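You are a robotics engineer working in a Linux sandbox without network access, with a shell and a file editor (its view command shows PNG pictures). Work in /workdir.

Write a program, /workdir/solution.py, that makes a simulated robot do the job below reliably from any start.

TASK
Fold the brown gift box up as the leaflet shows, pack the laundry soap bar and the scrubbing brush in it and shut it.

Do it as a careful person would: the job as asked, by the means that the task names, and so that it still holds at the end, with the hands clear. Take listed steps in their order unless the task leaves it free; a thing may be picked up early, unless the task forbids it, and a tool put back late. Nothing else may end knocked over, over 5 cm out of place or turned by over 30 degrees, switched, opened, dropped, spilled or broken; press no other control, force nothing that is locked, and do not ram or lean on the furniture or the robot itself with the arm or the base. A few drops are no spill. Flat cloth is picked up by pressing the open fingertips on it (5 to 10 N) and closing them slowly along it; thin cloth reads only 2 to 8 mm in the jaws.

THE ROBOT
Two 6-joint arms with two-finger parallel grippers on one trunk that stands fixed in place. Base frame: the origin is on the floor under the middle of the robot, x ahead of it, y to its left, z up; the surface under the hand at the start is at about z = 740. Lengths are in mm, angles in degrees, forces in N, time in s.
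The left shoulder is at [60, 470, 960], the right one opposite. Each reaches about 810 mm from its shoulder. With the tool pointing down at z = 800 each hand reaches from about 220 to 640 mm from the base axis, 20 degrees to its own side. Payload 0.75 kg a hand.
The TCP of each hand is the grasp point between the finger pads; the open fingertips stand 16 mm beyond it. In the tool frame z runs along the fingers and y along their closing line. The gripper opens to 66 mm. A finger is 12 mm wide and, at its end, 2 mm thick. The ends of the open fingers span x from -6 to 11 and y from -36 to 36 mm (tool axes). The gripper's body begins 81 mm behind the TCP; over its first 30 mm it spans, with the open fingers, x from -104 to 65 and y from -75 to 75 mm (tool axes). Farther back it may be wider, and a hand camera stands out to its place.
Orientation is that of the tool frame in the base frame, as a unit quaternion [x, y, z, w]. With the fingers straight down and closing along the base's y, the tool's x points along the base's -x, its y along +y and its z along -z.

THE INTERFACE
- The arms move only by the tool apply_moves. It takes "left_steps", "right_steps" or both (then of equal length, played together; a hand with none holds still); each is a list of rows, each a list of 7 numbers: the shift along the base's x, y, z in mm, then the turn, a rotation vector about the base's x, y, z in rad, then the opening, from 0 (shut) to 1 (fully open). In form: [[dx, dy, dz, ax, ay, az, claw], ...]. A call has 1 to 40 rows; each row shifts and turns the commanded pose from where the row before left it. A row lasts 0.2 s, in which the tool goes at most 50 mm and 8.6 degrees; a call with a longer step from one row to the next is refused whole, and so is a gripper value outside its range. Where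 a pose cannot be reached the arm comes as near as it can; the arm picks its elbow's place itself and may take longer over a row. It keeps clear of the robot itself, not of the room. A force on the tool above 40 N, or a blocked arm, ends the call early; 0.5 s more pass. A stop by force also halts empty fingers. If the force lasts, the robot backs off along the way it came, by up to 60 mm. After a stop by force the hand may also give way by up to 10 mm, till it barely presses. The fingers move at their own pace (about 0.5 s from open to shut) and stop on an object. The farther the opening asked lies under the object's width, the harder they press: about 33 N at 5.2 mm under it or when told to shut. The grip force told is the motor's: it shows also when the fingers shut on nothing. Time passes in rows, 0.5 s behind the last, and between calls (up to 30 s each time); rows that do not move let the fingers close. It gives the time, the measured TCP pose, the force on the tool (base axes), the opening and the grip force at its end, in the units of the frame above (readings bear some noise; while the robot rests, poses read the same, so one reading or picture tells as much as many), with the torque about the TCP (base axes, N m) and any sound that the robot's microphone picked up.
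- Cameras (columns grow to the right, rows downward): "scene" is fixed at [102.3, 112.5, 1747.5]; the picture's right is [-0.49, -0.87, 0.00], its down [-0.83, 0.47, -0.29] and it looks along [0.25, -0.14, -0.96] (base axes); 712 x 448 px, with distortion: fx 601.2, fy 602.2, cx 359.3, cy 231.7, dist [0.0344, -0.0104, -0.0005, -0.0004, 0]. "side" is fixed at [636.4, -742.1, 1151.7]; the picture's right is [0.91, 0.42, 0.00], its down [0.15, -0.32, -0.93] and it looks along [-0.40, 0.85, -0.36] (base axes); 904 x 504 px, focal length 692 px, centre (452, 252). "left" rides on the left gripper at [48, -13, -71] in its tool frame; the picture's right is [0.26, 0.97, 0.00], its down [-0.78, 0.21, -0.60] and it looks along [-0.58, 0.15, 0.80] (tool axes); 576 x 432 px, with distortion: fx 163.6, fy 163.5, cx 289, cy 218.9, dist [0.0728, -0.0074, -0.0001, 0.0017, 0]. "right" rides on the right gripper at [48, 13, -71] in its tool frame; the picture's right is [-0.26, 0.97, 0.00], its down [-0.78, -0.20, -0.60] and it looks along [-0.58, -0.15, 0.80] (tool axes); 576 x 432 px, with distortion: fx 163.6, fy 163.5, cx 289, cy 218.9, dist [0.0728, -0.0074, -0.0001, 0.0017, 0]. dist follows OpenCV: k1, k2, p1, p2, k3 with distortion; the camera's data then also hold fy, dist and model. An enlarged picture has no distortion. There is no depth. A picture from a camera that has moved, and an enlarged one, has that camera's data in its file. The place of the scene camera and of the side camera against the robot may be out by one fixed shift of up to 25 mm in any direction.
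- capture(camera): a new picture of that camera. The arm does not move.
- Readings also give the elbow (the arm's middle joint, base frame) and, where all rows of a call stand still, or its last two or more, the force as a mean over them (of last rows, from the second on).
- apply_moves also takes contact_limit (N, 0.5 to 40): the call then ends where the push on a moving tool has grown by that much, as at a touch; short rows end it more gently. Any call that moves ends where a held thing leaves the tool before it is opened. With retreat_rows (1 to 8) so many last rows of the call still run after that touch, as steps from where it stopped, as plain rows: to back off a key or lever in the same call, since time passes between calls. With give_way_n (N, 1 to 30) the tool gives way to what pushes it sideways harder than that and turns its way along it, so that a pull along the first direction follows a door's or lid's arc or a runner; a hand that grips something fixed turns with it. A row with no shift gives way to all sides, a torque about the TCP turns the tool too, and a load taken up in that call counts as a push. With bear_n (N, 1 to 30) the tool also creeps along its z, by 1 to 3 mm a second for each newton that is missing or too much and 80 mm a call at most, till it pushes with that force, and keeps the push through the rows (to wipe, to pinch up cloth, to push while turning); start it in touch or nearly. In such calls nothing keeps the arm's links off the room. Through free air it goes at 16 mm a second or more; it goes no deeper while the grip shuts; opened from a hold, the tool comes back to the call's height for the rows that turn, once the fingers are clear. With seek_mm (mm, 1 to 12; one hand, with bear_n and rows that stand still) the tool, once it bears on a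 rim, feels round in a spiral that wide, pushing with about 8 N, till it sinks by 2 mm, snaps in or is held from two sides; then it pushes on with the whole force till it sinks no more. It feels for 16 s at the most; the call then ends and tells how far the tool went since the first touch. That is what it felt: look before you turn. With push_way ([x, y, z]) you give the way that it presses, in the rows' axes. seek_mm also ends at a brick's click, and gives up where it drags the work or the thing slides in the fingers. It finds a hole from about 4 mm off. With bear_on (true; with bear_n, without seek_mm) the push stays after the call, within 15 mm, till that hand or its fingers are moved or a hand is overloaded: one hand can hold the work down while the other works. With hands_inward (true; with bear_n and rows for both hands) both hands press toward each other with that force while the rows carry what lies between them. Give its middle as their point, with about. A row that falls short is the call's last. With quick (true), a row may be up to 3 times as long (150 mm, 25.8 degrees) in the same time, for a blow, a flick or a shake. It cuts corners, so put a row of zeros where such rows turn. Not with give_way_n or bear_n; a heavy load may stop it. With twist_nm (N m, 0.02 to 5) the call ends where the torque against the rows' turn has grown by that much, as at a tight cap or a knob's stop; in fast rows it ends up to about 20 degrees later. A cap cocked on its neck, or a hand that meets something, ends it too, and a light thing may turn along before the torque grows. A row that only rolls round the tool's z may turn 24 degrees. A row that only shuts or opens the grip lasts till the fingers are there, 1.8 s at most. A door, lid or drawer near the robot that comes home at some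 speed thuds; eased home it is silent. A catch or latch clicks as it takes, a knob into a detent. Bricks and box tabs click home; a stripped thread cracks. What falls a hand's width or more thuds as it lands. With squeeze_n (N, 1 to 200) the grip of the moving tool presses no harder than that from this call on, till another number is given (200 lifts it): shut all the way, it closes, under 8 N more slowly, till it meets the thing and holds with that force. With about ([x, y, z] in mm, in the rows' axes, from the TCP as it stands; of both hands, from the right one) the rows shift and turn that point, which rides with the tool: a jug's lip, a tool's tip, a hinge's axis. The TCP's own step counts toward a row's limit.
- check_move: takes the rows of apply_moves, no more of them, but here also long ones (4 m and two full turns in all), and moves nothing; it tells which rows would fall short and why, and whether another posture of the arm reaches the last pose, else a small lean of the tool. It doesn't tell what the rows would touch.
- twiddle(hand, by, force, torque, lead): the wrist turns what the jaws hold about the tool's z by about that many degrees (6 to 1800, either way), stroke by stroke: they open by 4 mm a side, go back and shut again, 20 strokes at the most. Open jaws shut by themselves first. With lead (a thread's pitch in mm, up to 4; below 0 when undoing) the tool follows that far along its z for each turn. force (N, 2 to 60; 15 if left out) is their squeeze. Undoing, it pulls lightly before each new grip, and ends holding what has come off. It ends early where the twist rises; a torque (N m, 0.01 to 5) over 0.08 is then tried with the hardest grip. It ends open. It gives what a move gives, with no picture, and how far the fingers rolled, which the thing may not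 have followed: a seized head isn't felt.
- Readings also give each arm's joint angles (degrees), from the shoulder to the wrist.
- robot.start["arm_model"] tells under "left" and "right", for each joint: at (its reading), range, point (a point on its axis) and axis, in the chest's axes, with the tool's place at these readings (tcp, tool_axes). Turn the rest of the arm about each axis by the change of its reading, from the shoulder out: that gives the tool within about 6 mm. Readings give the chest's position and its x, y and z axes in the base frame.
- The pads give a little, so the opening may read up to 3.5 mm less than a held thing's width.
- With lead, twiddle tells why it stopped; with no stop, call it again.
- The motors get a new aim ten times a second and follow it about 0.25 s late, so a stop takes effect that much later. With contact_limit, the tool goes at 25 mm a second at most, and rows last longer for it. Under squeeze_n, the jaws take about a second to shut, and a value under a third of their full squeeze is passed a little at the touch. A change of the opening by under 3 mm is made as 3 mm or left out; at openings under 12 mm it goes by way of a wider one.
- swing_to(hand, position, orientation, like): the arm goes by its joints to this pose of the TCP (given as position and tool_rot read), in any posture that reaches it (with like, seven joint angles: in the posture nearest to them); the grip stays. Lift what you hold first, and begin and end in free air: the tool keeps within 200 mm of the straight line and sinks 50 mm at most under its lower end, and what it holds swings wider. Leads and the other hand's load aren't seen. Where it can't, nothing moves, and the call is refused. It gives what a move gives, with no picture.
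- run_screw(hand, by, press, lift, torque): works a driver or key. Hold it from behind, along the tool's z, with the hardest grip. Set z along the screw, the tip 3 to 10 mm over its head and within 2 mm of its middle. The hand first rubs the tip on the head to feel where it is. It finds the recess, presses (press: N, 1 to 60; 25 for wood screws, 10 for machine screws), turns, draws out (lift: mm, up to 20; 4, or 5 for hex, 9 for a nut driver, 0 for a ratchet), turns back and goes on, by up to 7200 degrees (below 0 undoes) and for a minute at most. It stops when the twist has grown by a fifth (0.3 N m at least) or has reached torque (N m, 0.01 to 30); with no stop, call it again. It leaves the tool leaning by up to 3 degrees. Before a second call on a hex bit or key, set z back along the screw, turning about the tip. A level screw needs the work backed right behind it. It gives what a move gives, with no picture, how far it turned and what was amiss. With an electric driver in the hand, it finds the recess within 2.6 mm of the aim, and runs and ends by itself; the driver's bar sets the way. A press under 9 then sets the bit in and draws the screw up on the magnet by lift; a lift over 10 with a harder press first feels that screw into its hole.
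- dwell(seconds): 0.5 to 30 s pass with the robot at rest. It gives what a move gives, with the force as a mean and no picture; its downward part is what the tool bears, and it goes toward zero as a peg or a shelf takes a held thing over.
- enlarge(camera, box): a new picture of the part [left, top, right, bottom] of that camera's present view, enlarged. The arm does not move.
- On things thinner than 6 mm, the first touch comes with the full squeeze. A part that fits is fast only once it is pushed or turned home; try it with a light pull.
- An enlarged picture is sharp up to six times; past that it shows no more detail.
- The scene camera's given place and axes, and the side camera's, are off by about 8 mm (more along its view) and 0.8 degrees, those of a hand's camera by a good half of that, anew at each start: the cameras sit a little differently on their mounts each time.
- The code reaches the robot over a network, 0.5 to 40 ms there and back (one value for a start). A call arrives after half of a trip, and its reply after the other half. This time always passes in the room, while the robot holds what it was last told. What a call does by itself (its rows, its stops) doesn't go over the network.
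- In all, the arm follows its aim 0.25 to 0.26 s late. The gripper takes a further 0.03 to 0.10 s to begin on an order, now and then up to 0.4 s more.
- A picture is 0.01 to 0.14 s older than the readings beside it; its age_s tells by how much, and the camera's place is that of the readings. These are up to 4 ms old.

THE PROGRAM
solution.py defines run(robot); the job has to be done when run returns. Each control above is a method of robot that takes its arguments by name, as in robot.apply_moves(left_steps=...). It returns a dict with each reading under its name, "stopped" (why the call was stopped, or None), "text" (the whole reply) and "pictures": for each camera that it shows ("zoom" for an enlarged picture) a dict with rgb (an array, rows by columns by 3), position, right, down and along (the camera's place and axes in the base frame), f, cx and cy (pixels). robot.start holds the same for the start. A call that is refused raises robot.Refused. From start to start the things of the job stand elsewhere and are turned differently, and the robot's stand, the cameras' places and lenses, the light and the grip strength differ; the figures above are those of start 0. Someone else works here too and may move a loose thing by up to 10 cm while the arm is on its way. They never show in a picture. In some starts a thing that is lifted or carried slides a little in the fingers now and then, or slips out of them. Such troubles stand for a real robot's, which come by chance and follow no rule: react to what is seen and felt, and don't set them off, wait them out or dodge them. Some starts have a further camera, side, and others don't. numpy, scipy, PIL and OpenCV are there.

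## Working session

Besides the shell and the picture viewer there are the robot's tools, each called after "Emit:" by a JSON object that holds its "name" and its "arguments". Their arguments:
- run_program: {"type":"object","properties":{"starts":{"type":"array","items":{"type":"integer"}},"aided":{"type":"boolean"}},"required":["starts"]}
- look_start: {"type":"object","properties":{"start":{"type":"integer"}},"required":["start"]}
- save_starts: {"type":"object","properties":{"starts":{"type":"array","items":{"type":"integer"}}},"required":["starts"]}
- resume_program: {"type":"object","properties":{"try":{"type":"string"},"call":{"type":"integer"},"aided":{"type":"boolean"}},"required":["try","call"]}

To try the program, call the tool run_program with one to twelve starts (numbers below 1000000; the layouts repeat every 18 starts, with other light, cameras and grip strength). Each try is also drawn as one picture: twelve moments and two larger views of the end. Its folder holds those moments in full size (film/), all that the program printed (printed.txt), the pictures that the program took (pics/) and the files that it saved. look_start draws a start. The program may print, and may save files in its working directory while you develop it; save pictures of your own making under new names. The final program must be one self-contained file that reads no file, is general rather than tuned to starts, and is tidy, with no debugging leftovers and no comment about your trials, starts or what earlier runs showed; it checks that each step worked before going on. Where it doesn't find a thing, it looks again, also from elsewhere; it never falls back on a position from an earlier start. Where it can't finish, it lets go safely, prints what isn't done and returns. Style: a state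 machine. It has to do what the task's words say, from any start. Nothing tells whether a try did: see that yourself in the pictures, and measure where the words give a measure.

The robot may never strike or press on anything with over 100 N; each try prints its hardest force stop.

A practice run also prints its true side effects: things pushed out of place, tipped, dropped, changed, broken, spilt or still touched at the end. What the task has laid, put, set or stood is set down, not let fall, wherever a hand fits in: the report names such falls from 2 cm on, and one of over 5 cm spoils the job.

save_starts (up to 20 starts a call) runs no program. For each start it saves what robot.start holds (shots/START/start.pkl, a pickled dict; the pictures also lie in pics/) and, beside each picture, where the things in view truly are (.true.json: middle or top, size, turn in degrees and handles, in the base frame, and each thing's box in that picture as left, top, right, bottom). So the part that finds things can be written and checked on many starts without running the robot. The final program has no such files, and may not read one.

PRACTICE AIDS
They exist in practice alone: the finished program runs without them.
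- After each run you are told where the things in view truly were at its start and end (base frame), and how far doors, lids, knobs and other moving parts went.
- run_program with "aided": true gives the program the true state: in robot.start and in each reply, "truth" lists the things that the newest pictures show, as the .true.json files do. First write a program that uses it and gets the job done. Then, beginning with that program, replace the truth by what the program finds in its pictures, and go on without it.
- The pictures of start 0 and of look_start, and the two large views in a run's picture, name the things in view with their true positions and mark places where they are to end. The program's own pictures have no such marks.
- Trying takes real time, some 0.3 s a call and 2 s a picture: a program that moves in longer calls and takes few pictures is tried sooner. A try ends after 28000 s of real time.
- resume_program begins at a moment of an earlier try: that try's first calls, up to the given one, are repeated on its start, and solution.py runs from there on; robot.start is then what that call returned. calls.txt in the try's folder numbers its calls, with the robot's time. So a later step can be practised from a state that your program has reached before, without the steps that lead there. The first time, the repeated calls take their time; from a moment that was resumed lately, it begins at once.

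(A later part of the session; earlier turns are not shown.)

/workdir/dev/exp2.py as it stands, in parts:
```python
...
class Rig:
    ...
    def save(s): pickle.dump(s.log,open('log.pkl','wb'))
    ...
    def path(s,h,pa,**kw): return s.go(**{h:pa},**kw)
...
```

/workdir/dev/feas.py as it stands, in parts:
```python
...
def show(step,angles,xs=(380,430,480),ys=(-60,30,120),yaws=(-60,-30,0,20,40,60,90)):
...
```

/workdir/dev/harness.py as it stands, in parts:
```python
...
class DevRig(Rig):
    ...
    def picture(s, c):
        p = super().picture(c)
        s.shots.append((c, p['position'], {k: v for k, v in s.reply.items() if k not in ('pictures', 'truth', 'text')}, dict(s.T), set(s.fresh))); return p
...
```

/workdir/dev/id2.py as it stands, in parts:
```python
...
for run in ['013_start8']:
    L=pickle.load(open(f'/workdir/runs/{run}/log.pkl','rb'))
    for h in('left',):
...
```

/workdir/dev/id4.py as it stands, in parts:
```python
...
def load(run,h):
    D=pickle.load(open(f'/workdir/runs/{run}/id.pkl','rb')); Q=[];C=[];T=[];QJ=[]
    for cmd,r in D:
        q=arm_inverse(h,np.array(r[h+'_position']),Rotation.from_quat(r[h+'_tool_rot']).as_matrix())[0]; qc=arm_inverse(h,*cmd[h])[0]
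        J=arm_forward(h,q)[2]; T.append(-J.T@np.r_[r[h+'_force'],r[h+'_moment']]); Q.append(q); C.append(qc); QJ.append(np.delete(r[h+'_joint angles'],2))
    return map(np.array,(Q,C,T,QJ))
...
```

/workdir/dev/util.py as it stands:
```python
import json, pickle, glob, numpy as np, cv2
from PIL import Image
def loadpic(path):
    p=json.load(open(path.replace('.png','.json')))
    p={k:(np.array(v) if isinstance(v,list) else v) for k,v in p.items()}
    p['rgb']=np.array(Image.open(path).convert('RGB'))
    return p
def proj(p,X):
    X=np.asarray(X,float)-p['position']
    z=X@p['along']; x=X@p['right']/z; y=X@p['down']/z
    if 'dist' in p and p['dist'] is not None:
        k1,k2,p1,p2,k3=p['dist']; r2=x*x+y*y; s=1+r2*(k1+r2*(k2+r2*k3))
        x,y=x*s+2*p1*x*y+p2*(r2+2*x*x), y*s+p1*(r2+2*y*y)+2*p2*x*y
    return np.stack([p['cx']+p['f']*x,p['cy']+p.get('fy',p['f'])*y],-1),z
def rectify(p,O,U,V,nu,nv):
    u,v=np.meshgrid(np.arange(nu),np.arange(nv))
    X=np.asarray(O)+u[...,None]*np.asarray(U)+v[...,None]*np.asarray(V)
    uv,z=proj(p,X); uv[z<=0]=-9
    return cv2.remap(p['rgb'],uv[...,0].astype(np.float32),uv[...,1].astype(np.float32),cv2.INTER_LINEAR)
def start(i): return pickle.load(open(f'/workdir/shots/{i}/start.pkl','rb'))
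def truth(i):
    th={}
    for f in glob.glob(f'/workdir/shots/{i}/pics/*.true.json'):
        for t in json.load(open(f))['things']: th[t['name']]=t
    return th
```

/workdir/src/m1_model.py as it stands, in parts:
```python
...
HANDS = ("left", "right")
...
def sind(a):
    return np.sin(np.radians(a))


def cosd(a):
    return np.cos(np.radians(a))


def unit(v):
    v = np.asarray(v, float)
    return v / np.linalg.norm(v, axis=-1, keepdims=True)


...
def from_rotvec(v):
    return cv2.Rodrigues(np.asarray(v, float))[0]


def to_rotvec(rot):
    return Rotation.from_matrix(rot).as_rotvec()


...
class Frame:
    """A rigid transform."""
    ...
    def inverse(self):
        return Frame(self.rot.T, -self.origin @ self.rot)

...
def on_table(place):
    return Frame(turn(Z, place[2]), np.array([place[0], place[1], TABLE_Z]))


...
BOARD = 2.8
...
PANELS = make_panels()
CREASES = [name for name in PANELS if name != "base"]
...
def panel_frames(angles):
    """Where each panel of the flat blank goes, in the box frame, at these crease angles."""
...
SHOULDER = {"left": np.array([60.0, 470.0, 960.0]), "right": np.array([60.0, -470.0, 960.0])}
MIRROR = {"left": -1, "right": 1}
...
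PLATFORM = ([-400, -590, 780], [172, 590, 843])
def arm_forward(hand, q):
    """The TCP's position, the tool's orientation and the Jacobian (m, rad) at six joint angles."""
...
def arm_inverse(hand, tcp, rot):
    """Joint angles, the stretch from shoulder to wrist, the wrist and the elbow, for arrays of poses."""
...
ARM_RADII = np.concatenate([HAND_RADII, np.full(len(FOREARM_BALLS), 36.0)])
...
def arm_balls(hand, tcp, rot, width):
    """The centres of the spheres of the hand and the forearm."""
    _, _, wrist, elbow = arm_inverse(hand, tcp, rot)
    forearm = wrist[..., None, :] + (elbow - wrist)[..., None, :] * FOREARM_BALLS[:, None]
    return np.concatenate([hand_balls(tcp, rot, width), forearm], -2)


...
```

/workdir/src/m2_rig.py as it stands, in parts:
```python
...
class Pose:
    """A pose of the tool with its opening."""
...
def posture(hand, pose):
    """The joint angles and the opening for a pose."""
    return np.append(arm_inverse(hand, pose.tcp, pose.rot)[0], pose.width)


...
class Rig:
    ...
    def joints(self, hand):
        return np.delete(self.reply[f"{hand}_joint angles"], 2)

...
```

```bash
cd /workdir && cat > src/m4_vision.py <<'E'


# ---------------------------------------------------------------- seeing the box

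class View:
    """One picture. Cardboard stands out by its `tone`, the log of red over blue, whatever the light."""

    def __init__(self, picture):
        axes = np.stack([picture[key] for key in ("right", "down", "along")], 1)
        self.camera = Frame(Rotation.from_matrix(axes).as_matrix(), np.array(picture["position"], float))
        self.focal = np.array([picture["f"], picture.get("fy", picture["f"])])
        self.centre = np.array([picture["cx"], picture["cy"]])
        self.lens = np.array(picture.get("dist", np.zeros(5)), float)
        log = np.log(cv2.GaussianBlur(np.float32(picture["rgb"]), (0, 0), 0.7) + 8)
        lit = log[..., 0] > np.percentile(log[..., 0], 85) - 1.15
        self.maps = np.dstack([log[..., 0] - log[..., 2], log.mean(-1), cv2.erode(np.float32(lit), np.ones((3, 3)))])
        self.balls, self.blocks = np.zeros((0, 4)), []

    def project(self, points):
        """The pixels of points in the base frame; far outside the picture for what the lens cannot show."""
        local = (points - self.camera.origin) @ self.camera.rot
        x, y = (local[..., i] / np.maximum(local[..., 2], 1e-3) for i in (0, 1))
        k1, k2, p1, p2, k3 = self.lens
        square = np.minimum(x * x + y * y, 5.0)
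        gain = 1 + square * (k1 + square * (k2 + square * k3))
        bent = np.stack([x * gain + 2 * p1 * x * y + p2 * (square + 2 * x * x),
                         y * gain + 2 * p2 * x * y + p1 * (square + 2 * y * y)], -1)
        return np.where(square[..., None] < 5, self.centre + self.focal * bent, -9999.0)

    def sample(self, pixels):
        """Tone, lightness and whether they can be trusted, at an array of pixels."""
        flat = np.float32(pixels).reshape(-1, 2)
        padded = np.pad(flat, ((0, -len(flat) % 512 or 512), (0, 0))).reshape(-1, 512, 2)
        found = cv2.remap(self.maps, padded, None, cv2.INTER_LINEAR, borderMode=cv2.BORDER_CONSTANT)
        return found.reshape(-1, 3)[:len(flat)].reshape(*pixels.shape[:-1], 3)

    def hidden(self, points):
        """Which points have a part of the robot or a loose thing in front of them."""
        rays = points - self.camera.origin
        reach = np.linalg.norm(rays, axis=-1, keepdims=True)
        balls = self.balls[:, :3] - self.camera.origin
        along = np.clip(rays / reach @ balls.T, 0, reach)
        miss = (balls * balls).sum(-1) - along * (2 * rays / reach @ balls.T - along)
        hidden = (miss < self.balls[:, 3] ** 2).any(-1)
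        for frame, low, high in self.blocks:
            eye, way = frame.inverse()(self.camera.origin), rays @ frame.rot + 1e-9
            near, far = np.sort([(low - eye) / way, (high - eye) / way], 0)
            hidden |= np.maximum(near.max(-1), 0) < np.minimum(far.min(-1), 1)
        return hidden


class Outline:
    """The panels as convex slabs, and their outlines cut into short straight pieces, on the flat blank."""
    PIECE = 17.0

    def __init__(self):
        self.names = list(PANELS)
        self.planes = np.tile([0.0, 0.0, 1.0, BOARD], (len(PANELS), 10, 1))
        self.planes[:, -1] = 0, 0, -1, 0
        pieces = []
        for number, panel in enumerate(PANELS.values()):
            corners = np.pad(panel.outline, ((0, 0), (0, 1)))
            for edge, (a, b) in enumerate(zip(corners, np.roll(corners, 1, 0))):
                out = unit(np.cross(b - a, Z))
                out *= np.sign(out @ (a - corners.mean(0)))
                self.planes[number, edge] = *out, out @ a
                count = int(np.ceil(np.linalg.norm(b - a) / self.PIECE))
                pieces += [(number, a + (b - a) * (i + 0.5) / count, (b - a) / count, out) for i in range(count)]
        self.panel, self.middle, self.span, self.out = map(np.array, zip(*pieces))
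        self.carries = np.array([[crease in lineage(name) for crease in CREASES] for name in PANELS])

    def posed(self, box, angles):
        """The rotations and origins of all panels in the base frame."""
        frames = panel_frames(angles)
        return (box.rot @ np.array([frames[name].rot for name in self.names]),
                box(np.array([frames[name].origin for name in self.names])))

    def first_hit(self, rots, origins, eye, points):
        """How far beyond each point the ray from the eye first meets a panel."""
        normals = self.planes[..., :3] @ np.swapaxes(rots, 1, 2)
        gaps = self.planes[..., 3] - (normals * (eye - origins)[:, None]).sum(-1)
        rates = (unit(points - eye) @ normals.reshape(-1, 3).T).reshape(-1, *gaps.shape) + 1e-12
        enter = np.where(rates < 0, gaps / rates, 0).max(-1)
        leave = np.where(rates > 0, gaps / rates, np.inf).min(-1)
        return np.where(enter < leave, enter, np.inf).min(-1) - np.linalg.norm(points - eye, axis=-1)

    def contours(self, view, rots, origins, among=None):
        """The pieces of outline that the camera sees against the table or against cardboard well behind them."""
        chosen = np.arange(len(self.panel)) if among is None else np.flatnonzero(among[self.panel])
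        panel, eye = self.panel[chosen], view.camera.origin
        middle, span, out = ((rots[panel] @ part[chosen, :, None])[..., 0] for part in (self.middle, self.span, self.out))
        up, middle = rots[panel, :, 2], middle + origins[panel]
        sight = eye - middle - up * BOARD / 2
        above, before = (sight * up).sum(-1, keepdims=True), (sight * out).sum(-1, keepdims=True)
        on_top = (above > 0) != (before > 0)
        middle = middle + up * BOARD * on_top
        across = unit(out * abs(above) + up * abs(before) * (2 * on_top - 1))
        stride = view.project(middle + across) - view.project(middle)
        seen = np.flatnonzero((view.sample(view.project(middle + across))[:, 1] > 0) & ~view.hidden(middle))
        behind = self.first_hit(rots, origins, eye, middle[seen] + across[seen] * 2.5)
        inside = self.first_hit(rots, origins, eye, middle[seen] - across[seen] * 0.7)
        kept = (behind > 7) & (inside > -9)
        seen = seen[kept]
        return Contours(panel[seen], middle[seen], span[seen], across[seen], stride[seen], np.isinf(behind[kept]))


def lineage(name):
    return [name, *lineage(PANELS[name].parent)] if name else []


@dataclass
class Contours:
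    """Pieces of the box's contours in one view. `across` points away from the cardboard; `stride` is a mm of it in pixels."""
    panel: np.ndarray
    middle: np.ndarray
    span: np.ndarray
    across: np.ndarray
    stride: np.ndarray
    bare: np.ndarray

    @property
    def scale(self):
        return np.linalg.norm(self.stride, axis=-1)

    def evidence(self, view, reach):
        """How much it looks like such a contour, from 0 to 1, at each pixel up to `reach` from where it should be."""
        points = view.project(self.middle[:, None] + self.span[:, None] * np.linspace(-0.4, 0.4, 5)[:, None])
        steps = np.arange(-reach - 2, reach + 3)[:, None] * unit(self.stride)[:, None, None]
        found = view.sample(points[:, :, None] + steps)
        profile, trusted = found.mean(1), found[..., 2].mean(1) > 0.7
        drop = (profile[:, :-4] + profile[:, 1:-3] - profile[:, 3:-1] - profile[:, 4:]) / 2
        strength = np.where(self.bare[:, None], np.maximum(drop[..., 0], 0) / 0.22, abs(drop[..., 1]) / 0.16)
        return strength ** 2 / (1 + strength ** 2), trusted[:, :-4] & trusted[:, 4:], strength

    def offsets(self, view, spread):
        """How far out each piece is seen, in mm, and how sure that is. `spread` is the doubt beforehand, in pixels."""
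        reach = int(min(40, 2.5 * spread.max(initial=0) + 2))
        likeness, trusted, strength = self.evidence(view, reach)
        peaks = (strength[:, 1:-1] >= strength[:, :-2]) & (strength[:, 1:-1] > strength[:, 2:]) & trusted[:, 1:-1]
        steps = np.arange(1 - reach, reach)
        scores = np.where(peaks, likeness[:, 1:-1] ** 2 * np.exp(-0.5 * (steps / spread[:, None]) ** 2), 0)
        best, rows = scores.argmax(1), np.arange(len(scores))
        low, top, high = (strength[rows, best + i] for i in range(3))
        shift = steps[best] + 0.5 * (high - low) / np.maximum(2 * top - low - high, 1e-6)
        return shift / self.scale, scores.max(1) / (scores.sum(1) + 0.06)


OUTLINE = Outline()
E
cat > dev/vt.py <<'E'
# offline helpers for vision work
import sys,glob,pickle,json,time; sys.path.insert(0,'/workdir/dev')
from util import loadpic,start,truth
from PIL import Image
exec(''.join(open(f).read() for f in sorted(glob.glob('/workdir/src/m*.py'))))
np.set_printoptions(precision=1,suppress=True,linewidth=200)
def overlay(pic,view,box,angles,zoom=1.5,mask=False):
    im=cv2.resize(pic['rgb'],None,fx=zoom,fy=zoom,interpolation=cv2.INTER_CUBIC).copy()
    if mask:
        m=cv2.resize(view.maps[...,2],None,fx=zoom,fy=zoom)<0.5; im[m]=im[m]//2+np.uint8([40,0,90])
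    c=OUTLINE.contours(view,*OUTLINE.posed(box,angles))
    a,b=(view.project(c.middle+s*c.span) for s in (-.3,.3))
    for p,q,bare in zip(a,b,c.bare):
        if min(p.min(),q.min())>-999: cv2.line(im,tuple(np.int32(((p+.5)*zoom-.5)*16)),tuple(np.int32(((q+.5)*zoom-.5)*16)),(255,0,0) if bare else (0,0,255),1,cv2.LINE_AA,4)
    return im
def sheet(ims,cols,path='/workdir/pics/a.png'):
    h=max(i.shape[0] for i in ims); w=max(i.shape[1] for i in ims); M=np.zeros((h*((len(ims)+cols-1)//cols),w*cols,3),np.uint8)
    for k,i in enumerate(ims): M[k//cols*h:k//cols*h+i.shape[0],k%cols*w:k%cols*w+i.shape[1]]=i
    Image.fromarray(M).save(path)
def pose_of(r,h): return Pose(np.array(r[h+'_position']),Rotation.from_quat(r[h+'_tool_rot']).as_matrix(),float(np.clip(r[h+'_width'],0,66)))
def add_robot(view,r):
    b=[np.c_[arm_balls(h,(p:=pose_of(r,h)).tcp,p.rot,p.width),ARM_RADII] for h in HANDS]; b=np.vstack(b)
    view.balls=b[np.linalg.norm(b[:,:3]-view.camera.origin,axis=1)>b[:,3]+8]
    view.blocks=[(Frame(np.eye(3),np.zeros(3)),*map(np.array,PLATFORM))]
def run_pics(run):
    "(number, camera, picture, readings) of a run that was not resumed"
    d=glob.glob('/workdir/runs/'+run)[0]; log=pickle.load(open(d+'/log.pkl','rb')); out=[]
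    rs=[r for _,r in log if 'left_position' in r]
    for f in sorted(glob.glob(d+'/pics/*.png')):
        n,c=f.split('/')[-1][:-4].split('_'); p=loadpic(f)
        if c in HANDS:
            def dist(r): t=pose_of(r,c); return np.linalg.norm(t.tcp+t.rot@(48,13*MIRROR[c],-71)-p['position'])
            out.append((int(n),c,p,min(rs,key=dist)))
    return out
E
cat > dev/v1.py <<'E'
from vt import *
P=run_pics('035_start15'); print(len(P)); box=on_table((398,58.3,38)); ims=[]
for n,c,p,r in P[2:8]:
    v=View(p); add_robot(v,r); t=time.time(); ims.append(overlay(p,v,box,{},1,True)); 
    T=pose_of(r,c); print(n,c,(v.camera.origin-T.tcp)@T.rot, time.time()-t)
sheet(ims,3)
E
cd dev && timeout 100 python3 v1.py
```

```text
62
4 left [ 49.6 -12.2 -70.2] 0.006326198577880859
5 right [ 48.1  12.1 -71. ] 0.004831552505493164
11 left [ 49.2 -12.7 -70.1] 0.005086660385131836
12 right [ 48.3  12.2 -71.2] 0.004199028015136719
18 left [ 49.4 -12.7 -70.2] 0.004911661148071289
19 right [ 47.8  11.6 -71.6] 0.004961490631103516
```

View /workdir/pics/a.png

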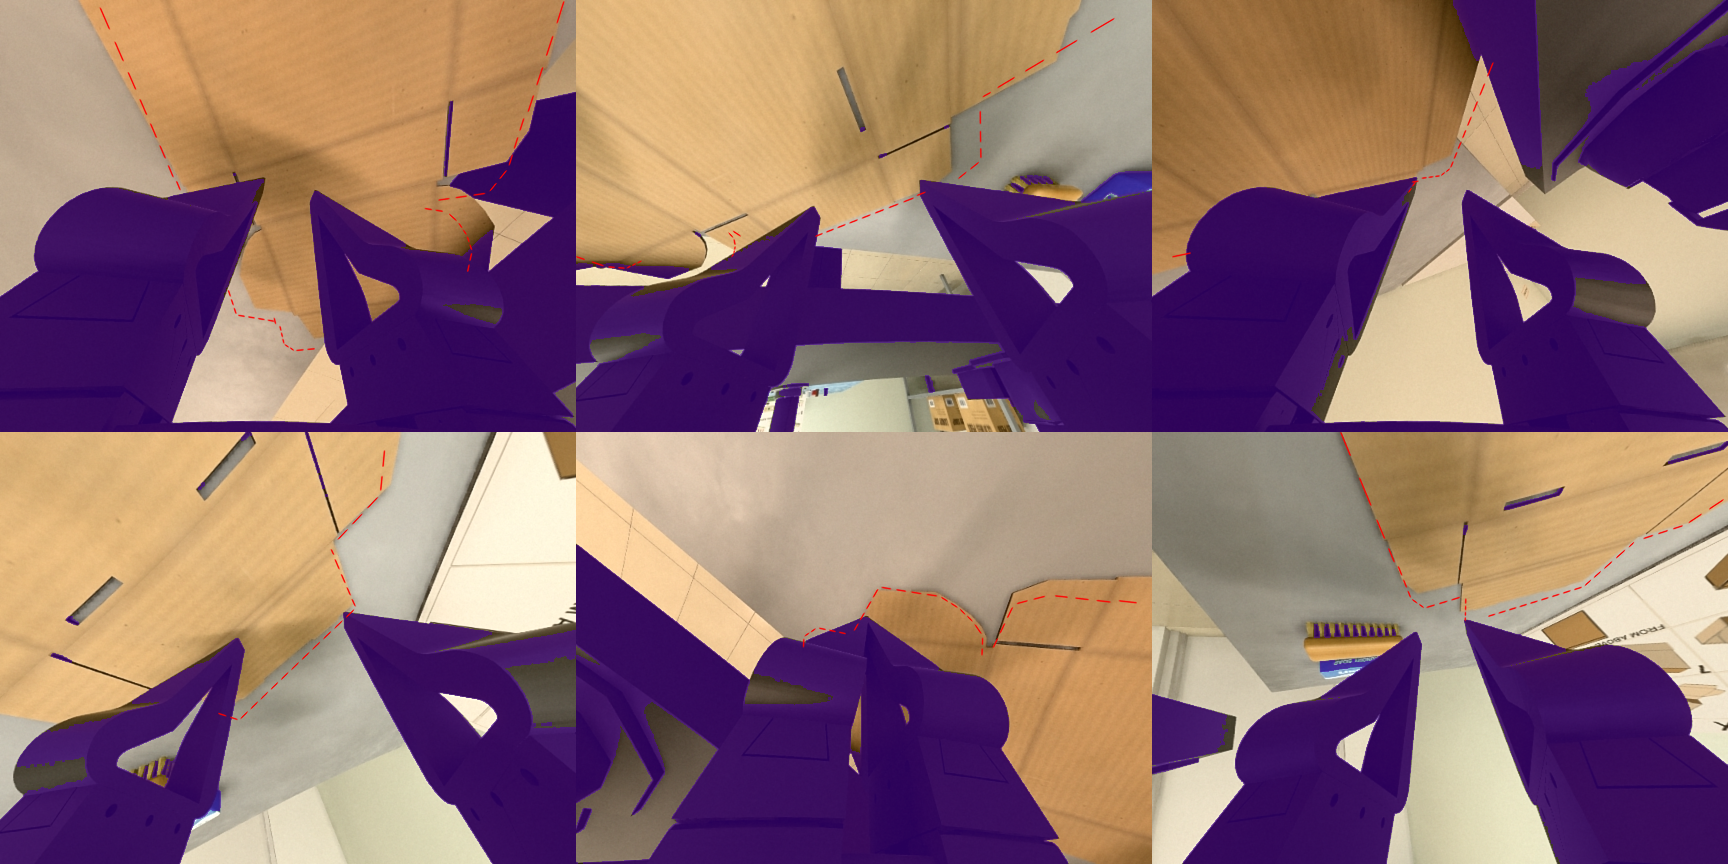

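```bash
cd /workdir/dev && cat > v2.py <<'E'
from vt import *
def rows(c,eye): return -np.hstack([c.across,np.cross(c.middle-eye,c.across)])
def moved(cam,t): return Frame(from_rotvec(t[3:])@cam.rot,cam.origin+t[:3])
def fitview(v,box,cam0,cov0,iters=9):
    t=np.zeros(6); P=OUTLINE.posed(box,{}); cov=cov0; I0=np.linalg.inv(cov0)
    for it in range(iters):
        v.camera=moved(cam0,t); c=OUTLINE.contours(v,*P)
        if len(c.panel)<5: return None
        J=rows(c,v.camera.origin); a=0.55**it
        spread=np.sqrt(np.einsum('ij,jk,ik->i',J,cov0*a*a+cov*(it>0),J))*c.scale+1.2
        e,sure=c.offsets(v,spread); s2=(0.5/c.scale)**2+0.4**2+(0.25*(spread-1.2)/c.scale)**2
        d=np.zeros(6); w=sure/s2
        for k in range(5):
            H=I0+J.T@(w[:,None]*J); d=np.linalg.solve(H,J.T@(w*e)-I0@t); r=e-J@d; w=sure/s2/(1+r*r/s2/2)
        t=t+d; cov=np.linalg.inv(H)
    v.camera=moved(cam0,t); good=(sure>.4)&(abs(r*c.scale)<1.5)
    Hd=J.T@(w[:,None]*J)
    return dict(cam=v.camera,H=Hd,g=J.T@(w*r),n=len(e),good=good.sum(),rms=np.sqrt(np.mean(r[good]**2)) if good.any() else 0,t=t,c=c,r=r,goodm=good)
if __name__=='__main__':
  for run,place in (('035_start15',(398,58.3,38)),('035_start3',(429,33,-4))):
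    P=run_pics(run); box=on_table(place); out=[]; ims=[]
    for n,c,p,r in P:
        v=View(p); add_robot(v,r); cam0=v.camera; T=pose_of(r,c)
        arm=cam0.origin-T.tcp; K=np.eye(6); K[:3,3:]=np.cross(np.eye(3),arm).T
        cov=K@np.diag(np.r_[[7.]*3,[0.05]*3]**2)@K.T
        f=fitview(v,box,cam0,cov)
        if f: f.update(hand=c,read=r,cam0=cam0,num=n); out.append(f)
        if f and len(ims)<6 and n>0: ims.append(overlay(p,v,box,{},1))
    print(run,' '.join(f"{f['good']}/{f['n']}:{f['rms']:.1f}" for f in out))
    pickle.dump([{k:(v.__dict__ if hasattr(v,'__dict__') else v) for k,v in f.items()} for f in out],open(f'/tmp/{run}.pkl','wb'))
    if '15' in run: sheet(ims,3)
E
time timeout 300 python3 v2.py
```

```text
035_start15 80/96:0.5 24/29:0.2 20/39:0.3 25/35:0.2 12/19:0.7 19/23:0.6 21/26:0.4 33/34:0.3 35/39:0.3 34/54:0.3 38/55:0.4 59/76:0.3 34/49:0.4 22/23:0.3 28/34:0.5 45/57:0.5 32/42:0.6 24/25:0.1 24/53:0.5 36/41:0.3 49/55:0.4 29/39:0.3 38/41:0.5 29/47:0.4 20/39:0.5 32/49:0.3 72/87:0.5 30/42:0.3 58/85:0.4 23/24:0.4 35/56:0.4 40/48:0.4 17/18:0.4 33/39:0.2 21/26:0.4 23/23:0.4 23/45:0.4 24/28:0.2 34/52:0.3 59/85:0.7 11/27:0.4 24/26:0.2 20/37:0.2 59/69:0.3 1/21:0.3 33/34:0.6 32/38:0.4 35/65:0.5 31/38:0.2 47/74:0.6 32/38:0.4 64/78:0.7 35/48:0.6 28/32:0.5 20/25:0.2 27/30:0.4 42/56:0.3 47/74:0.4 13/31:0.2 31/32:0.4 28/43:0.4 23/31:0.5
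035_start3 90/104:0.6 26/32:0.4 24/27:0.4 35/47:0.3 65/80:0.7 39/49:0.3 33/36:0.4 39/58:0.3 76/92:0.4 56/73:0.3 42/45:0.4 20/24:0.4 27/28:0.4 60/87:0.4 68/72:0.4 13/28:0.3 29/30:0.1 13/22:0.1 59/73:0.5 24/28:0.4 57/77:0.8 34/41:0.5 39/43:0.4 66/100:0.3 51/57:0.5 23/27:0.3 44/60:0.4 36/38:0.4 45/59:0.6 22/28:0.2 24/27:0.2 49/67:0.4 34/42:0.2 28/36:0.4 48/61:1.0 26/36:0.4 48/58:0.6 11/13:0.2 24/29:0.1 20/28:0.3 24/38:0.3 17/41:0.1 30/34:0.5 32/36:0.4 45/51:0.4 29/38:0.4 59/72:1.1 29/37:0.4 16/19:0.1 24/56:0.3 17/20:0.1 44/58:0.6 37/40:0.8 22/26:0.2 13/14:0.1 18/27:0.4 66/79:0.5 30/40:0.7 56/72:0.9 49/56:0.6 27/38:0.2
real	0m5.253s
user	0m5.278s
sys	0m0.124s
```

View /workdir/pics/a.png

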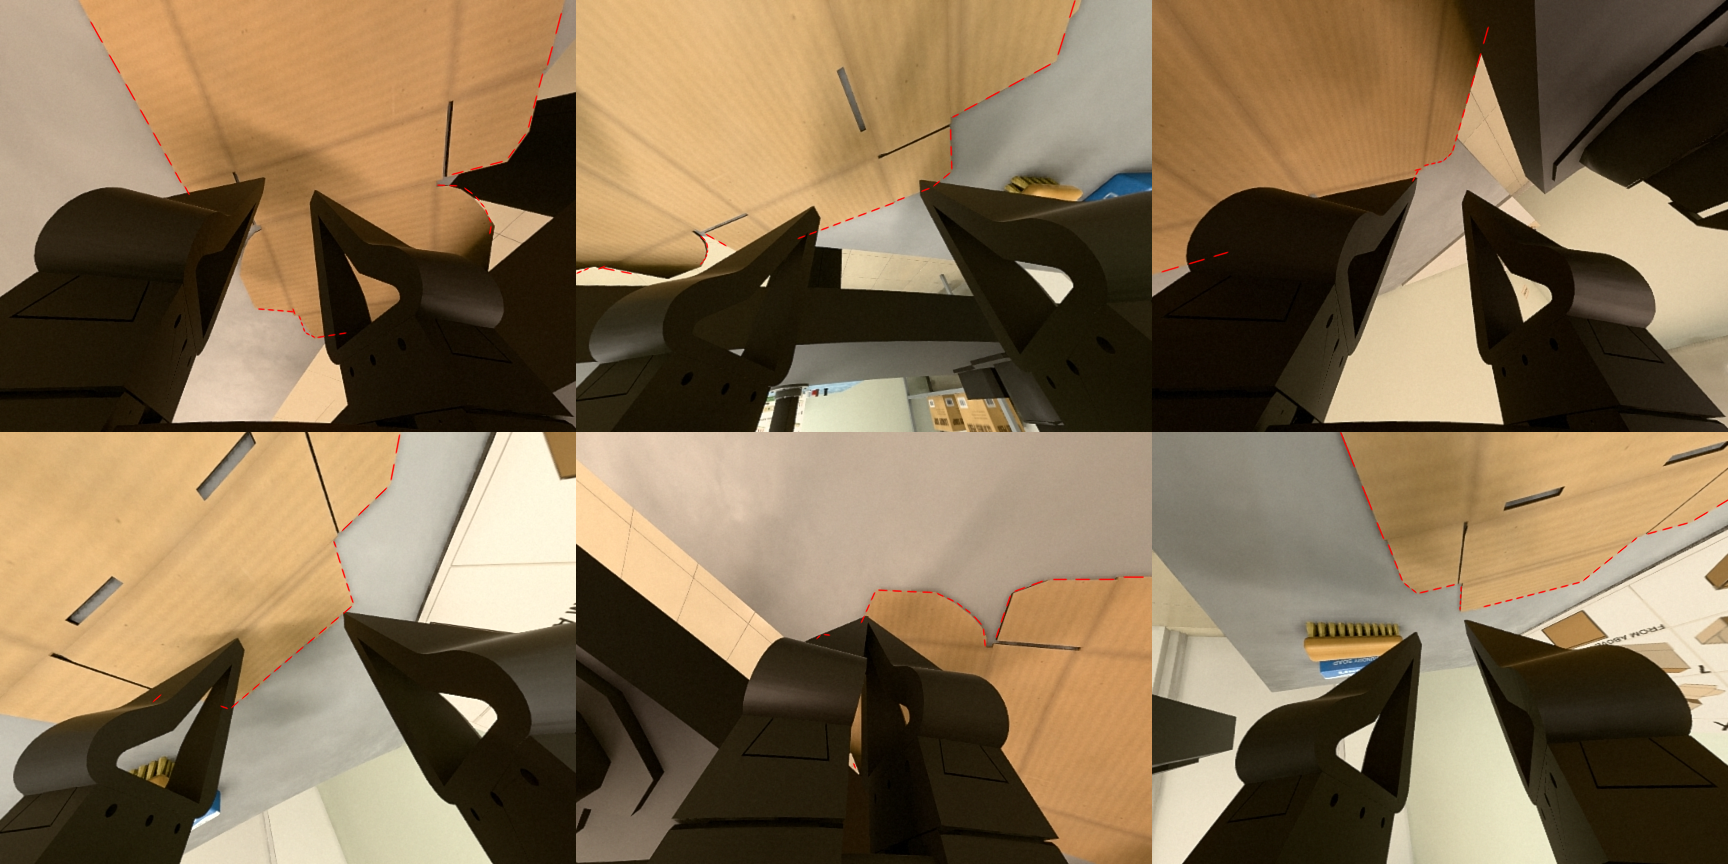

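```bash
cd /workdir/dev && cat > v3.py <<'E'
from vt import *
np.set_printoptions(precision=2,suppress=True,linewidth=200)
def grav(h,q):
    "gravity torque features (Nm-ish)"
    s=MIRROR[h]; tcp,rot,J=arm_forward(h,q); _,_,wr,el=arm_inverse(h,tcp,rot); sh=SHOULDER[h]
    ax=J[3:].T; org=np.array([sh,sh,el,wr,wr,wr])
    ms=[((sh+el)/2,.8,1),((el+wr)/2,.75,2),(tcp-rot[:,2]*125-rot[:,0]*10,.9,5)]
    return np.array([sum(m*ax[j]@np.cross((p-org[j])/1000,-9.81*Z) for p,m,k in ms if k>=j) for j in range(6)])
def basis(h,f,model):
    q=np.delete(f['read'][h+'_joint angles'],2); tcp,rot,J=arm_forward(h,q); eye=f['cam0']['origin']
    B=np.vstack([J[:3]*1000+np.cross(J[3:].T,eye-tcp).T,J[3:]])*np.pi/180
    M=np.block([[rot,np.zeros((3,3))],[np.zeros((3,3)),rot*np.pi/180]])
    g=grav(h,q); cols=[B,M]; sig=[[3]*6,[4]*3+[.6]*3]
    if 'flex' in model: cols.append((B*g)[:,1:5]); sig.append([1,1,2,2])
    if 'lash' in model: cols.append((B*np.tanh(g/.05))[:,3:]); sig.append([1]*3)
    if 'dir' in model: cols.append(B*f['dir']); sig.append([1]*6)
    if 'gain' in model: cols.append(B*(q-[40,20,90,0,70,0])/90); sig.append([2]*6)
    if 'sin' in model: cols+= [B*sind(q),B*cosd(q)]; sig+=[[1]*6]*2
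    if 'base' in model:
        K=np.eye(6); K[:3,3:]=np.cross(np.eye(3),eye-SHOULDER[h]).T; K[:,3:]*=np.pi/180; cols.append(K); sig.append([3]*3+[.5]*3)
    if 'link' in model:
        _,_,wr,el=arm_inverse(h,tcp,rot); cols.append(np.vstack([np.array([unit(el-SHOULDER[h]),unit(wr-el)]).T,np.zeros((3,2))])); sig.append([3,3])
    return np.hstack(cols),np.concatenate(sig),tcp+rot[:,2]*16-eye
for run in ('035_start15','035_start3'):
  D=pickle.load(open(f'/tmp/{run}.pkl','rb')); log=[r for _,r in pickle.load(open(f'/workdir/runs/{run}/log.pkl','rb')) if 'left_position' in r]
  for h in HANDS:
    F=[f for f in D if f['hand']==h and f['good']>0.62*f['n'] and f['good']>18 and f['num']>0]
    for f in F:
        i=[k for k,r in enumerate(log) if r['t']==f['read']['t']][0]; f['dir']=np.tanh(np.delete(np.subtract(log[i][h+'_joint angles'],log[i-1][h+'_joint angles']),2)/3)
    for model in ([],['flex'],['flex','lash'],['flex','dir'],['flex','gain'],['flex','sin'],['flex','base','link']):
        floor=np.diag(np.r_[[.5]*3,[.003]*3]**2); Bs=[basis(h,f,model) for f in F]; sig=Bs[0][1]
        W=[np.linalg.inv(np.linalg.inv(f['H']/2+np.diag([1e-4]*3+[1]*3))+floor) for f in F]
        T=[f['t']+np.linalg.solve(f['H']+np.diag([1e-3]*3+[10]*3),f['g']) for f in F]; w=np.ones(len(F))
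        for it in range(6):
            A=np.diag(1/sig**2)+sum(k*b[0].T@x@b[0] for k,b,x in zip(w,Bs,W)); g=sum(k*b[0].T@x@t for k,b,x,t in zip(w,Bs,W,T))
            th=np.linalg.solve(A,g); R=[t-b[0]@th for t,b in zip(T,Bs)]; chi=np.array([r@x@r for r,x in zip(R,W)]); w=1/(1+chi/30)
        tip=np.array([r[:3]+np.cross(r[3:],b[2]) for r,b in zip(R,Bs)]); raw=np.array([t[:3]+np.cross(t[3:],b[2]) for t,b in zip(T,Bs)])
        if not model: print(run,h,len(F),'raw tip',np.median(np.linalg.norm(raw,axis=1)).round(1),'rot',np.degrees(np.median([np.linalg.norm(t[3:]) for t in T])).round(1))
        print('  ',model,'chi',np.median(chi).round(1),'tip',np.median(np.linalg.norm(tip,axis=1)).round(1),'rot',np.degrees(np.median([np.linalg.norm(t[3:]) for t in R])).round(2),th if len(model)<2 else th[16:])
E
timeout 300 python3 v3.py
```

```text
035_start15 left 20 raw tip 7.6 rot 6.8
   [] chi 3.6 tip 1.6 rot 0.49 [ 0.27  0.77 -1.11 -1.73  1.57 -5.13 -0.22  0.2  -6.36 -0.5  -0.46  0.2 ]
   ['flex'] chi 3.0 tip 1.5 rot 0.51 [ 0.26  0.94 -0.69 -1.7   1.66 -5.15  0.05  0.29 -6.59 -0.5  -0.52  0.2  -0.01 -0.2  -0.45  0.2 ]
   ['flex', 'lash'] chi 2.8 tip 1.5 rot 0.48 [ 0.11 -0.    0.28]
   ['flex', 'dir'] chi 2.5 tip 1.4 rot 0.48 [-0.05 -0.   -0.   -0.05 -0.04 -0.09]
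   ['flex', 'gain'] chi 2.4 tip 1.5 rot 0.47 [-0.67 -0.43  0.55 -0.15  0.28 -0.05]
   ['flex', 'sin'] chi 2.4 tip 1.5 rot 0.46 [-0.05 -0.3  -0.11  0.03  0.35 -0.09  0.52 -0.05 -0.3   0.2   0.08 -0.01]
   ['flex', 'base', 'link'] chi 1.8 tip 1.6 rot 0.48 [ 2.88  0.45 -0.13 -0.16 -0.04 -0.01  1.03 -0.57]
035_start15 right 28 raw tip 11.0 rot 5.8
   [] chi 7.0 tip 2.3 rot 0.69 [-0.27  1.61 -2.38 -2.22  4.22 -3.05  6.03  0.84 -3.92 -0.   -0.02 -0.1 ]
   ['flex'] chi 6.8 tip 2.3 rot 0.64 [-0.27  2.58 -1.82 -2.21  4.14 -3.06  6.43  0.82 -5.92 -0.02 -0.   -0.09 -0.08 -0.2  -0.93 -0.89]
   ['flex', 'lash'] chi 6.1 tip 2.2 rot 0.67 [-0.1  -0.17 -0.19]
   ['flex', 'dir'] chi 5.2 tip 2.3 rot 0.63 [-0.06 -0.    0.05 -0.03  0.07 -0.05]
   ['flex', 'gain'] chi 5.6 tip 2.1 rot 0.66 [-1.   -1.83  0.28  0.29  1.04  0.03]
   ['flex', 'sin'] chi 4.6 tip 2.1 rot 0.68 [-0.64 -0.7  -1.14  0.4   0.59  0.01  0.3   0.77 -0.59  0.58 -0.58  0.15]
   ['flex', 'base', 'link'] chi 1.6 tip 1.7 rot 0.56 [ 9.77  1.35  0.89 -0.11 -0.31  0.01  1.   -0.79]
035_start3 left 24 raw tip 9.1 rot 4.0
   [] chi 12.2 tip 4.2 rot 0.74 [ 0.25  1.11 -1.75 -2.24  2.58 -0.95 -5.96 -0.1   3.    0.07  0.08  0.06]
   ['flex'] chi 9.6 tip 3.6 rot 0.82 [ 0.28  1.9  -0.76 -2.26  2.59 -0.89 -5.62 -0.11  1.8   0.03  0.06  0.05 -0.07 -0.36 -0.4  -0.16]
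   ['flex', 'lash'] chi 9.2 tip 3.6 rot 0.8 [0.01 0.02 0.27]
   ['flex', 'dir'] chi 7.6 tip 3.4 rot 0.8 [-0.13 -0.01  0.04 -0.2   0.04 -0.01]
   ['flex', 'gain'] chi 6.3 tip 3.2 rot 0.81 [-1.12 -0.92  0.96  0.85  0.65 -0.01]
   ['flex', 'sin'] chi 6.2 tip 3.2 rot 0.82 [-0.72 -0.73 -0.15  0.56 -0.02  0.01  0.22 -0.03 -0.6  -0.34 -0.49 -0.03]
   ['flex', 'base', 'link'] chi 4.1 tip 2.1 rot 0.76 [ 6.73  0.12 -0.56  0.01 -0.58 -0.02  0.07  1.23]
035_start3 right 27 raw tip 3.2 rot 2.6
   [] chi 1.5 tip 0.8 rot 0.32 [-0.32  0.43 -0.86  0.79  1.48 -2.7   0.61 -1.65 -0.37  0.25 -0.19 -0.08]
   ['flex'] chi 1.3 tip 0.7 rot 0.29 [-0.31  0.71 -0.67  0.78  1.49 -2.7   0.69 -1.67 -0.63  0.23 -0.19 -0.08 -0.03 -0.07 -0.   -0.19]
   ['flex', 'lash'] chi 1.1 tip 0.7 rot 0.29 [ 0.01 -0.03 -0.09]
   ['flex', 'dir'] chi 1.3 tip 0.7 rot 0.28 [-0.01 -0.01 -0.03 -0.03 -0.02  0.02]
   ['flex', 'gain'] chi 1.5 tip 0.7 rot 0.26 [-0.09 -0.1  -0.09 -0.35 -0.23 -0.04]
   ['flex', 'sin'] chi 1.1 tip 0.7 rot 0.26 [-0.07 -0.02 -0.08 -0.13  0.07 -0.05 -0.02  0.11  0.04  0.23  0.22  0.09]
   ['flex', 'base', 'link'] chi 1.3 tip 0.7 rot 0.28 [-0.21  1.51  0.04 -0.1   0.25 -0.01 -0.05  0.25]
```

```bash
cd /workdir/dev && cat > v4.py <<'E'
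from vt import *
ims=[]
for h in HANDS:
    acc=0; rel=[]
    for i in range(36):
        s=start(i); p=s['pictures'][h]; v=View(p); acc=acc+(1-v.maps[...,2])/36
        T=pose_of(s,h); rel.append(np.r_[(v.camera.origin-T.tcp)@T.rot,np.degrees(to_rotvec(T.rot.T@v.camera.rot))])
    print(h,np.mean(rel,0),np.std(rel,0))
    im=cv2.applyColorMap(np.uint8(acc*255),cv2.COLORMAP_TURBO)[...,::-1]
    im=cv2.resize(im[130:330,150:430],None,fx=3,fy=3,interpolation=cv2.INTER_NEAREST).copy()
    for f in (1,-1):
        for x in (-3.5,8.5):
            q=v.project(T.tcp+T.rot@(x,f*33,16)); cv2.circle(im,tuple(np.int32((q-(150,130))*3)),3,(255,255,255),1)
    ims.append(im)
sheet(ims,2)
E
timeout 300 python3 v4.py
```

```text
left [ 49.6 -12.4 -70.3 -31.1 -24.   72.4] [0.5 0.2 0.5 0.1 0.1 0.1]
right [ 48.   12.  -71.4 -25.7 -33.4 100.8] [0.2 0.2 0.2 0.1 0.1 0.1]
```

View /workdir/pics/a.png

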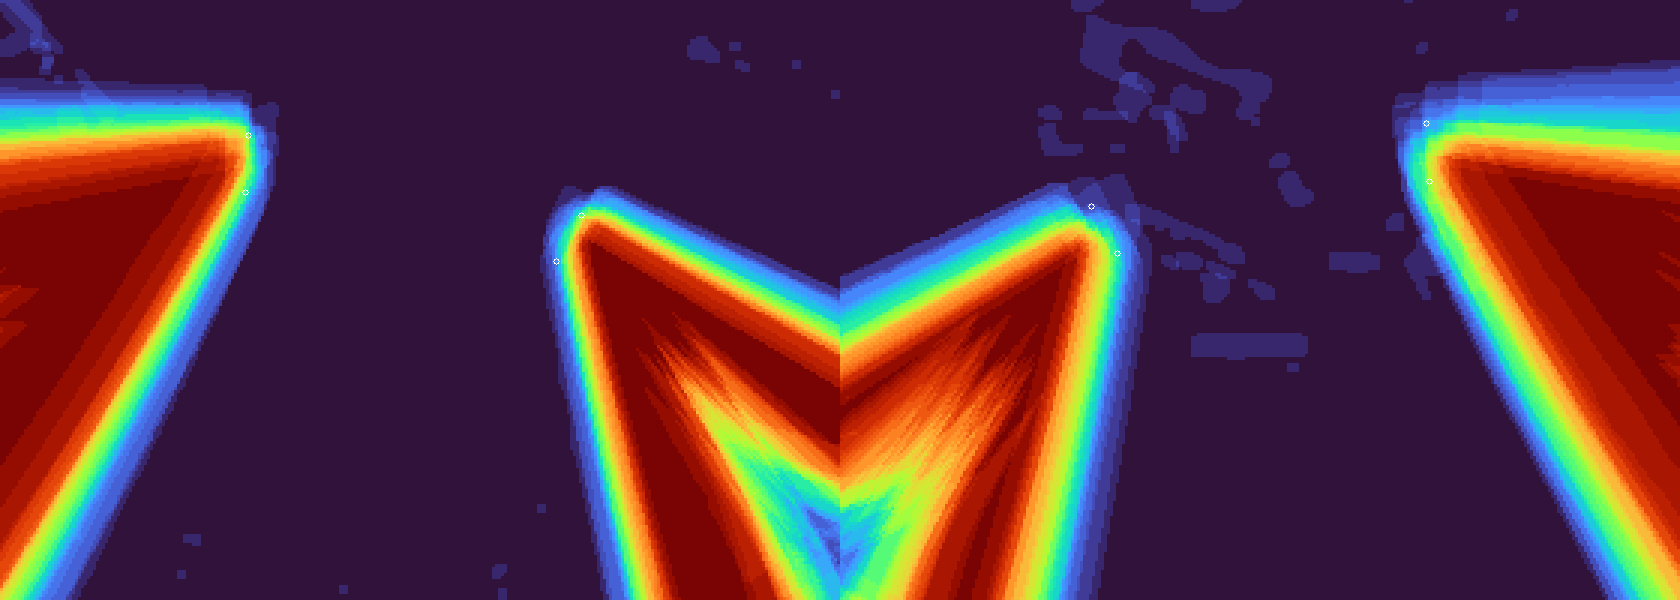

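```bash
cd /workdir/dev && cat > v5.py <<'E'
from vt import *
from scipy.optimize import least_squares
np.set_printoptions(precision=2,suppress=True,linewidth=200)
def nominal(h):
    s=MIRROR[h]; right=np.array([-.26*s,.97,0]); along=np.array([-.58,-.15*s,.8]); along=unit(along); right=unit(right-along*(right@along))
    return Frame(np.stack([right,np.cross(along,right),along],1),np.array([48,13.*s,-71]))
for run in ('035_start15','035_start3'):
  D=pickle.load(open(f'/tmp/{run}.pkl','rb'))
  for h in HANDS:
    F=[f for f in D if f['hand']==h and f['good']>0.62*f['n'] and f['good']>18 and f['num']>0]
    e=np.array([arm_forward(h,np.delete(f['read'][h+'_joint angles'],2))[0]-f['read'][h+'_position'] for f in F]); print(run,h,'fk-read',e.mean(0),e.std(0))
    mt=np.mean([np.r_[(f['cam0']['origin']-(T:=pose_of(f['read'],h)).tcp)@T.rot,np.degrees(to_rotvec(nominal(h).rot.T@T.rot.T@f['cam0']['rot']))] for f in F],0); print('  mount',mt)
    W=[np.linalg.cholesky(np.linalg.inv(np.linalg.inv(f['H']/2+np.diag([1e-4]*3+[1]*3))+np.diag(np.r_[[.3]*3,[.002]*3]**2))).T for f in F]
    for f in F:
        d=np.linalg.solve(f['H']+np.diag([1e-3]*3+[10]*3),f['g']); f['true']=Frame(from_rotvec(d[3:])@f['cam']['rot'],f['cam']['origin']+d[:3])
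    for src in ('joints','tcp'):
      Q=[np.delete(f['read'][h+'_joint angles'],2) if src=='joints' else posture(h,pose_of(f['read'],h))[:6] for f in F]
      for name,sig in (('base',[3]*6+[4]*3+[.6]*3+[8]*3+[.01]*3),('base+rot',[3]*6+[4]*3+[.6]*3+[8]*3+[.5]*3)):
        sig=np.array(sig)
        def res(x):
            out=[]; th=x*sig
            for f,q,w in zip(F,Q,W):
                t,r,_=arm_forward(h,q+th[:6]); B=from_rotvec(np.radians(th[15:18])); m=nominal(h)
                cam=Frame(B@r,B@(t-SHOULDER[h])+SHOULDER[h]+th[12:15])@Frame(from_rotvec(np.radians(th[9:12]))@m.rot,m.origin+th[6:9])
                out.append(w@np.r_[f['true'].origin-cam.origin,to_rotvec(f['true'].rot@cam.rot.T)])
            return np.r_[np.ravel(out),x]
        s=least_squares(res,np.zeros(len(sig)),loss='soft_l1'); r=s.fun[:-len(sig)].reshape(-1,6)
        print('  ',src,name,np.median((r*r).sum(1)).round(1),s.x*sig)
E
timeout 500 python3 v5.py
```

```text
035_start15 left fk-read [ 0.24 -0.23 -0.22] [0.21 0.2  0.26]
  mount [ 49.41 -12.5  -70.45   0.19   0.24   0.14]
   joints base 2.5 [ 0.52  0.31 -0.23 -1.69  1.23 -4.99  1.31  0.67 -5.42 -0.71 -0.16  0.08  3.72 -0.65  0.99 -0.    0.   -0.  ]
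   joints base+rot 2.7 [ 0.51  0.44 -0.25 -1.75  1.21 -4.96  1.16  0.75 -5.4  -0.7  -0.12  0.08  3.92 -0.27  1.15 -0.17  0.04 -0.01]
   tcp base 2.3 [ 0.6   0.34 -0.28 -1.66  1.22 -4.94  1.25  0.7  -5.54 -0.69 -0.07  0.08  4.22 -0.25  0.77 -0.    0.   -0.  ]
   tcp base+rot 2.2 [ 0.59  0.48 -0.29 -1.71  1.2  -4.92  1.13  0.76 -5.53 -0.68 -0.04  0.08  4.37  0.05  0.92 -0.17  0.01 -0.02]
035_start15 right fk-read [ 0.27  0.2  -0.26] [0.33 0.26 0.33]
  mount [ 48.07  12.03 -71.35   0.21  -0.2   -0.14]
   joints base 2.7 [ 0.47  0.02  0.27 -1.99  3.35 -2.46  5.96  0.33 -2.94  0.2   0.21 -0.07 10.96  1.48  0.04 -0.   -0.    0.  ]
   joints base+rot 2.5 [ 0.52 -0.35  0.46 -1.81  3.38 -2.47  6.14  0.28 -2.93  0.19  0.16 -0.07 11.68  1.97 -0.7  -0.31 -0.1   0.01]
   tcp base 2.5 [ 0.45  0.15  0.16 -1.99  3.33 -2.49  5.87  0.26 -2.99  0.15  0.27 -0.07 10.93  1.47  0.45 -0.   -0.    0.  ]
   tcp base+rot 1.7 [ 0.51 -0.08  0.33 -1.79  3.36 -2.5   6.02  0.22 -3.12  0.14  0.23 -0.06 11.61  1.83 -0.4  -0.23 -0.21  0.01]
035_start3 left fk-read [ 0.25 -0.26 -0.22] [0.27 0.3  0.26]
  mount [ 49.56 -12.46 -70.31   0.2    0.16   0.21]
   joints base 7.2 [ 0.75  0.14  0.23 -2.15  1.86 -0.55 -4.86  0.34  3.38 -0.19  0.38  0.03  9.55 -0.89  0.99  0.   -0.   -0.  ]
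   joints base+rot 6.2 [ 0.79  0.46  0.09 -1.85  1.91 -0.65 -4.66  0.35  3.43 -0.22  0.26  0.03  8.23 -0.42 -0.48  0.18 -0.62 -0.02]
   tcp base 6.2 [ 0.75  0.14  0.12 -2.15  1.92 -0.61 -4.92  0.43  3.04 -0.18  0.46  0.03  9.35 -0.85  0.17  0.   -0.   -0.  ]
   tcp base+rot 5.3 [ 0.77  0.21  0.05 -1.89  1.93 -0.69 -4.71  0.42  3.34 -0.22  0.34  0.03  8.38 -0.7  -0.66  0.29 -0.38 -0.02]
035_start3 right fk-read [ 0.32  0.28 -0.3 ] [0.23 0.32 0.3 ]
  mount [ 48.01  12.04 -71.41   0.2   -0.24  -0.11]
   joints base 3.1 [-0.45 -0.15 -0.37  0.73  1.41 -2.72  0.69 -2.53 -0.49  0.43  0.01 -0.04 -0.31  1.66 -2.13  0.    0.   -0.  ]
   joints base+rot 2.9 [-0.49 -0.39 -0.29  0.62  1.37 -2.75  0.73 -2.52 -0.32  0.44  0.03 -0.04 -0.1   2.19 -1.29 -0.06  0.33 -0.01]
   tcp base 2.0 [-0.43 -0.07 -0.46  0.71  1.39 -2.75  0.64 -2.51 -0.5   0.44  0.09 -0.04 -0.19  1.6  -2.16  0.    0.   -0.  ]
   tcp base+rot 1.7 [-0.47 -0.38 -0.35  0.62  1.35 -2.77  0.67 -2.52 -0.33  0.44  0.11 -0.04  0.02  2.19 -1.64 -0.09  0.31 -0.01]
```

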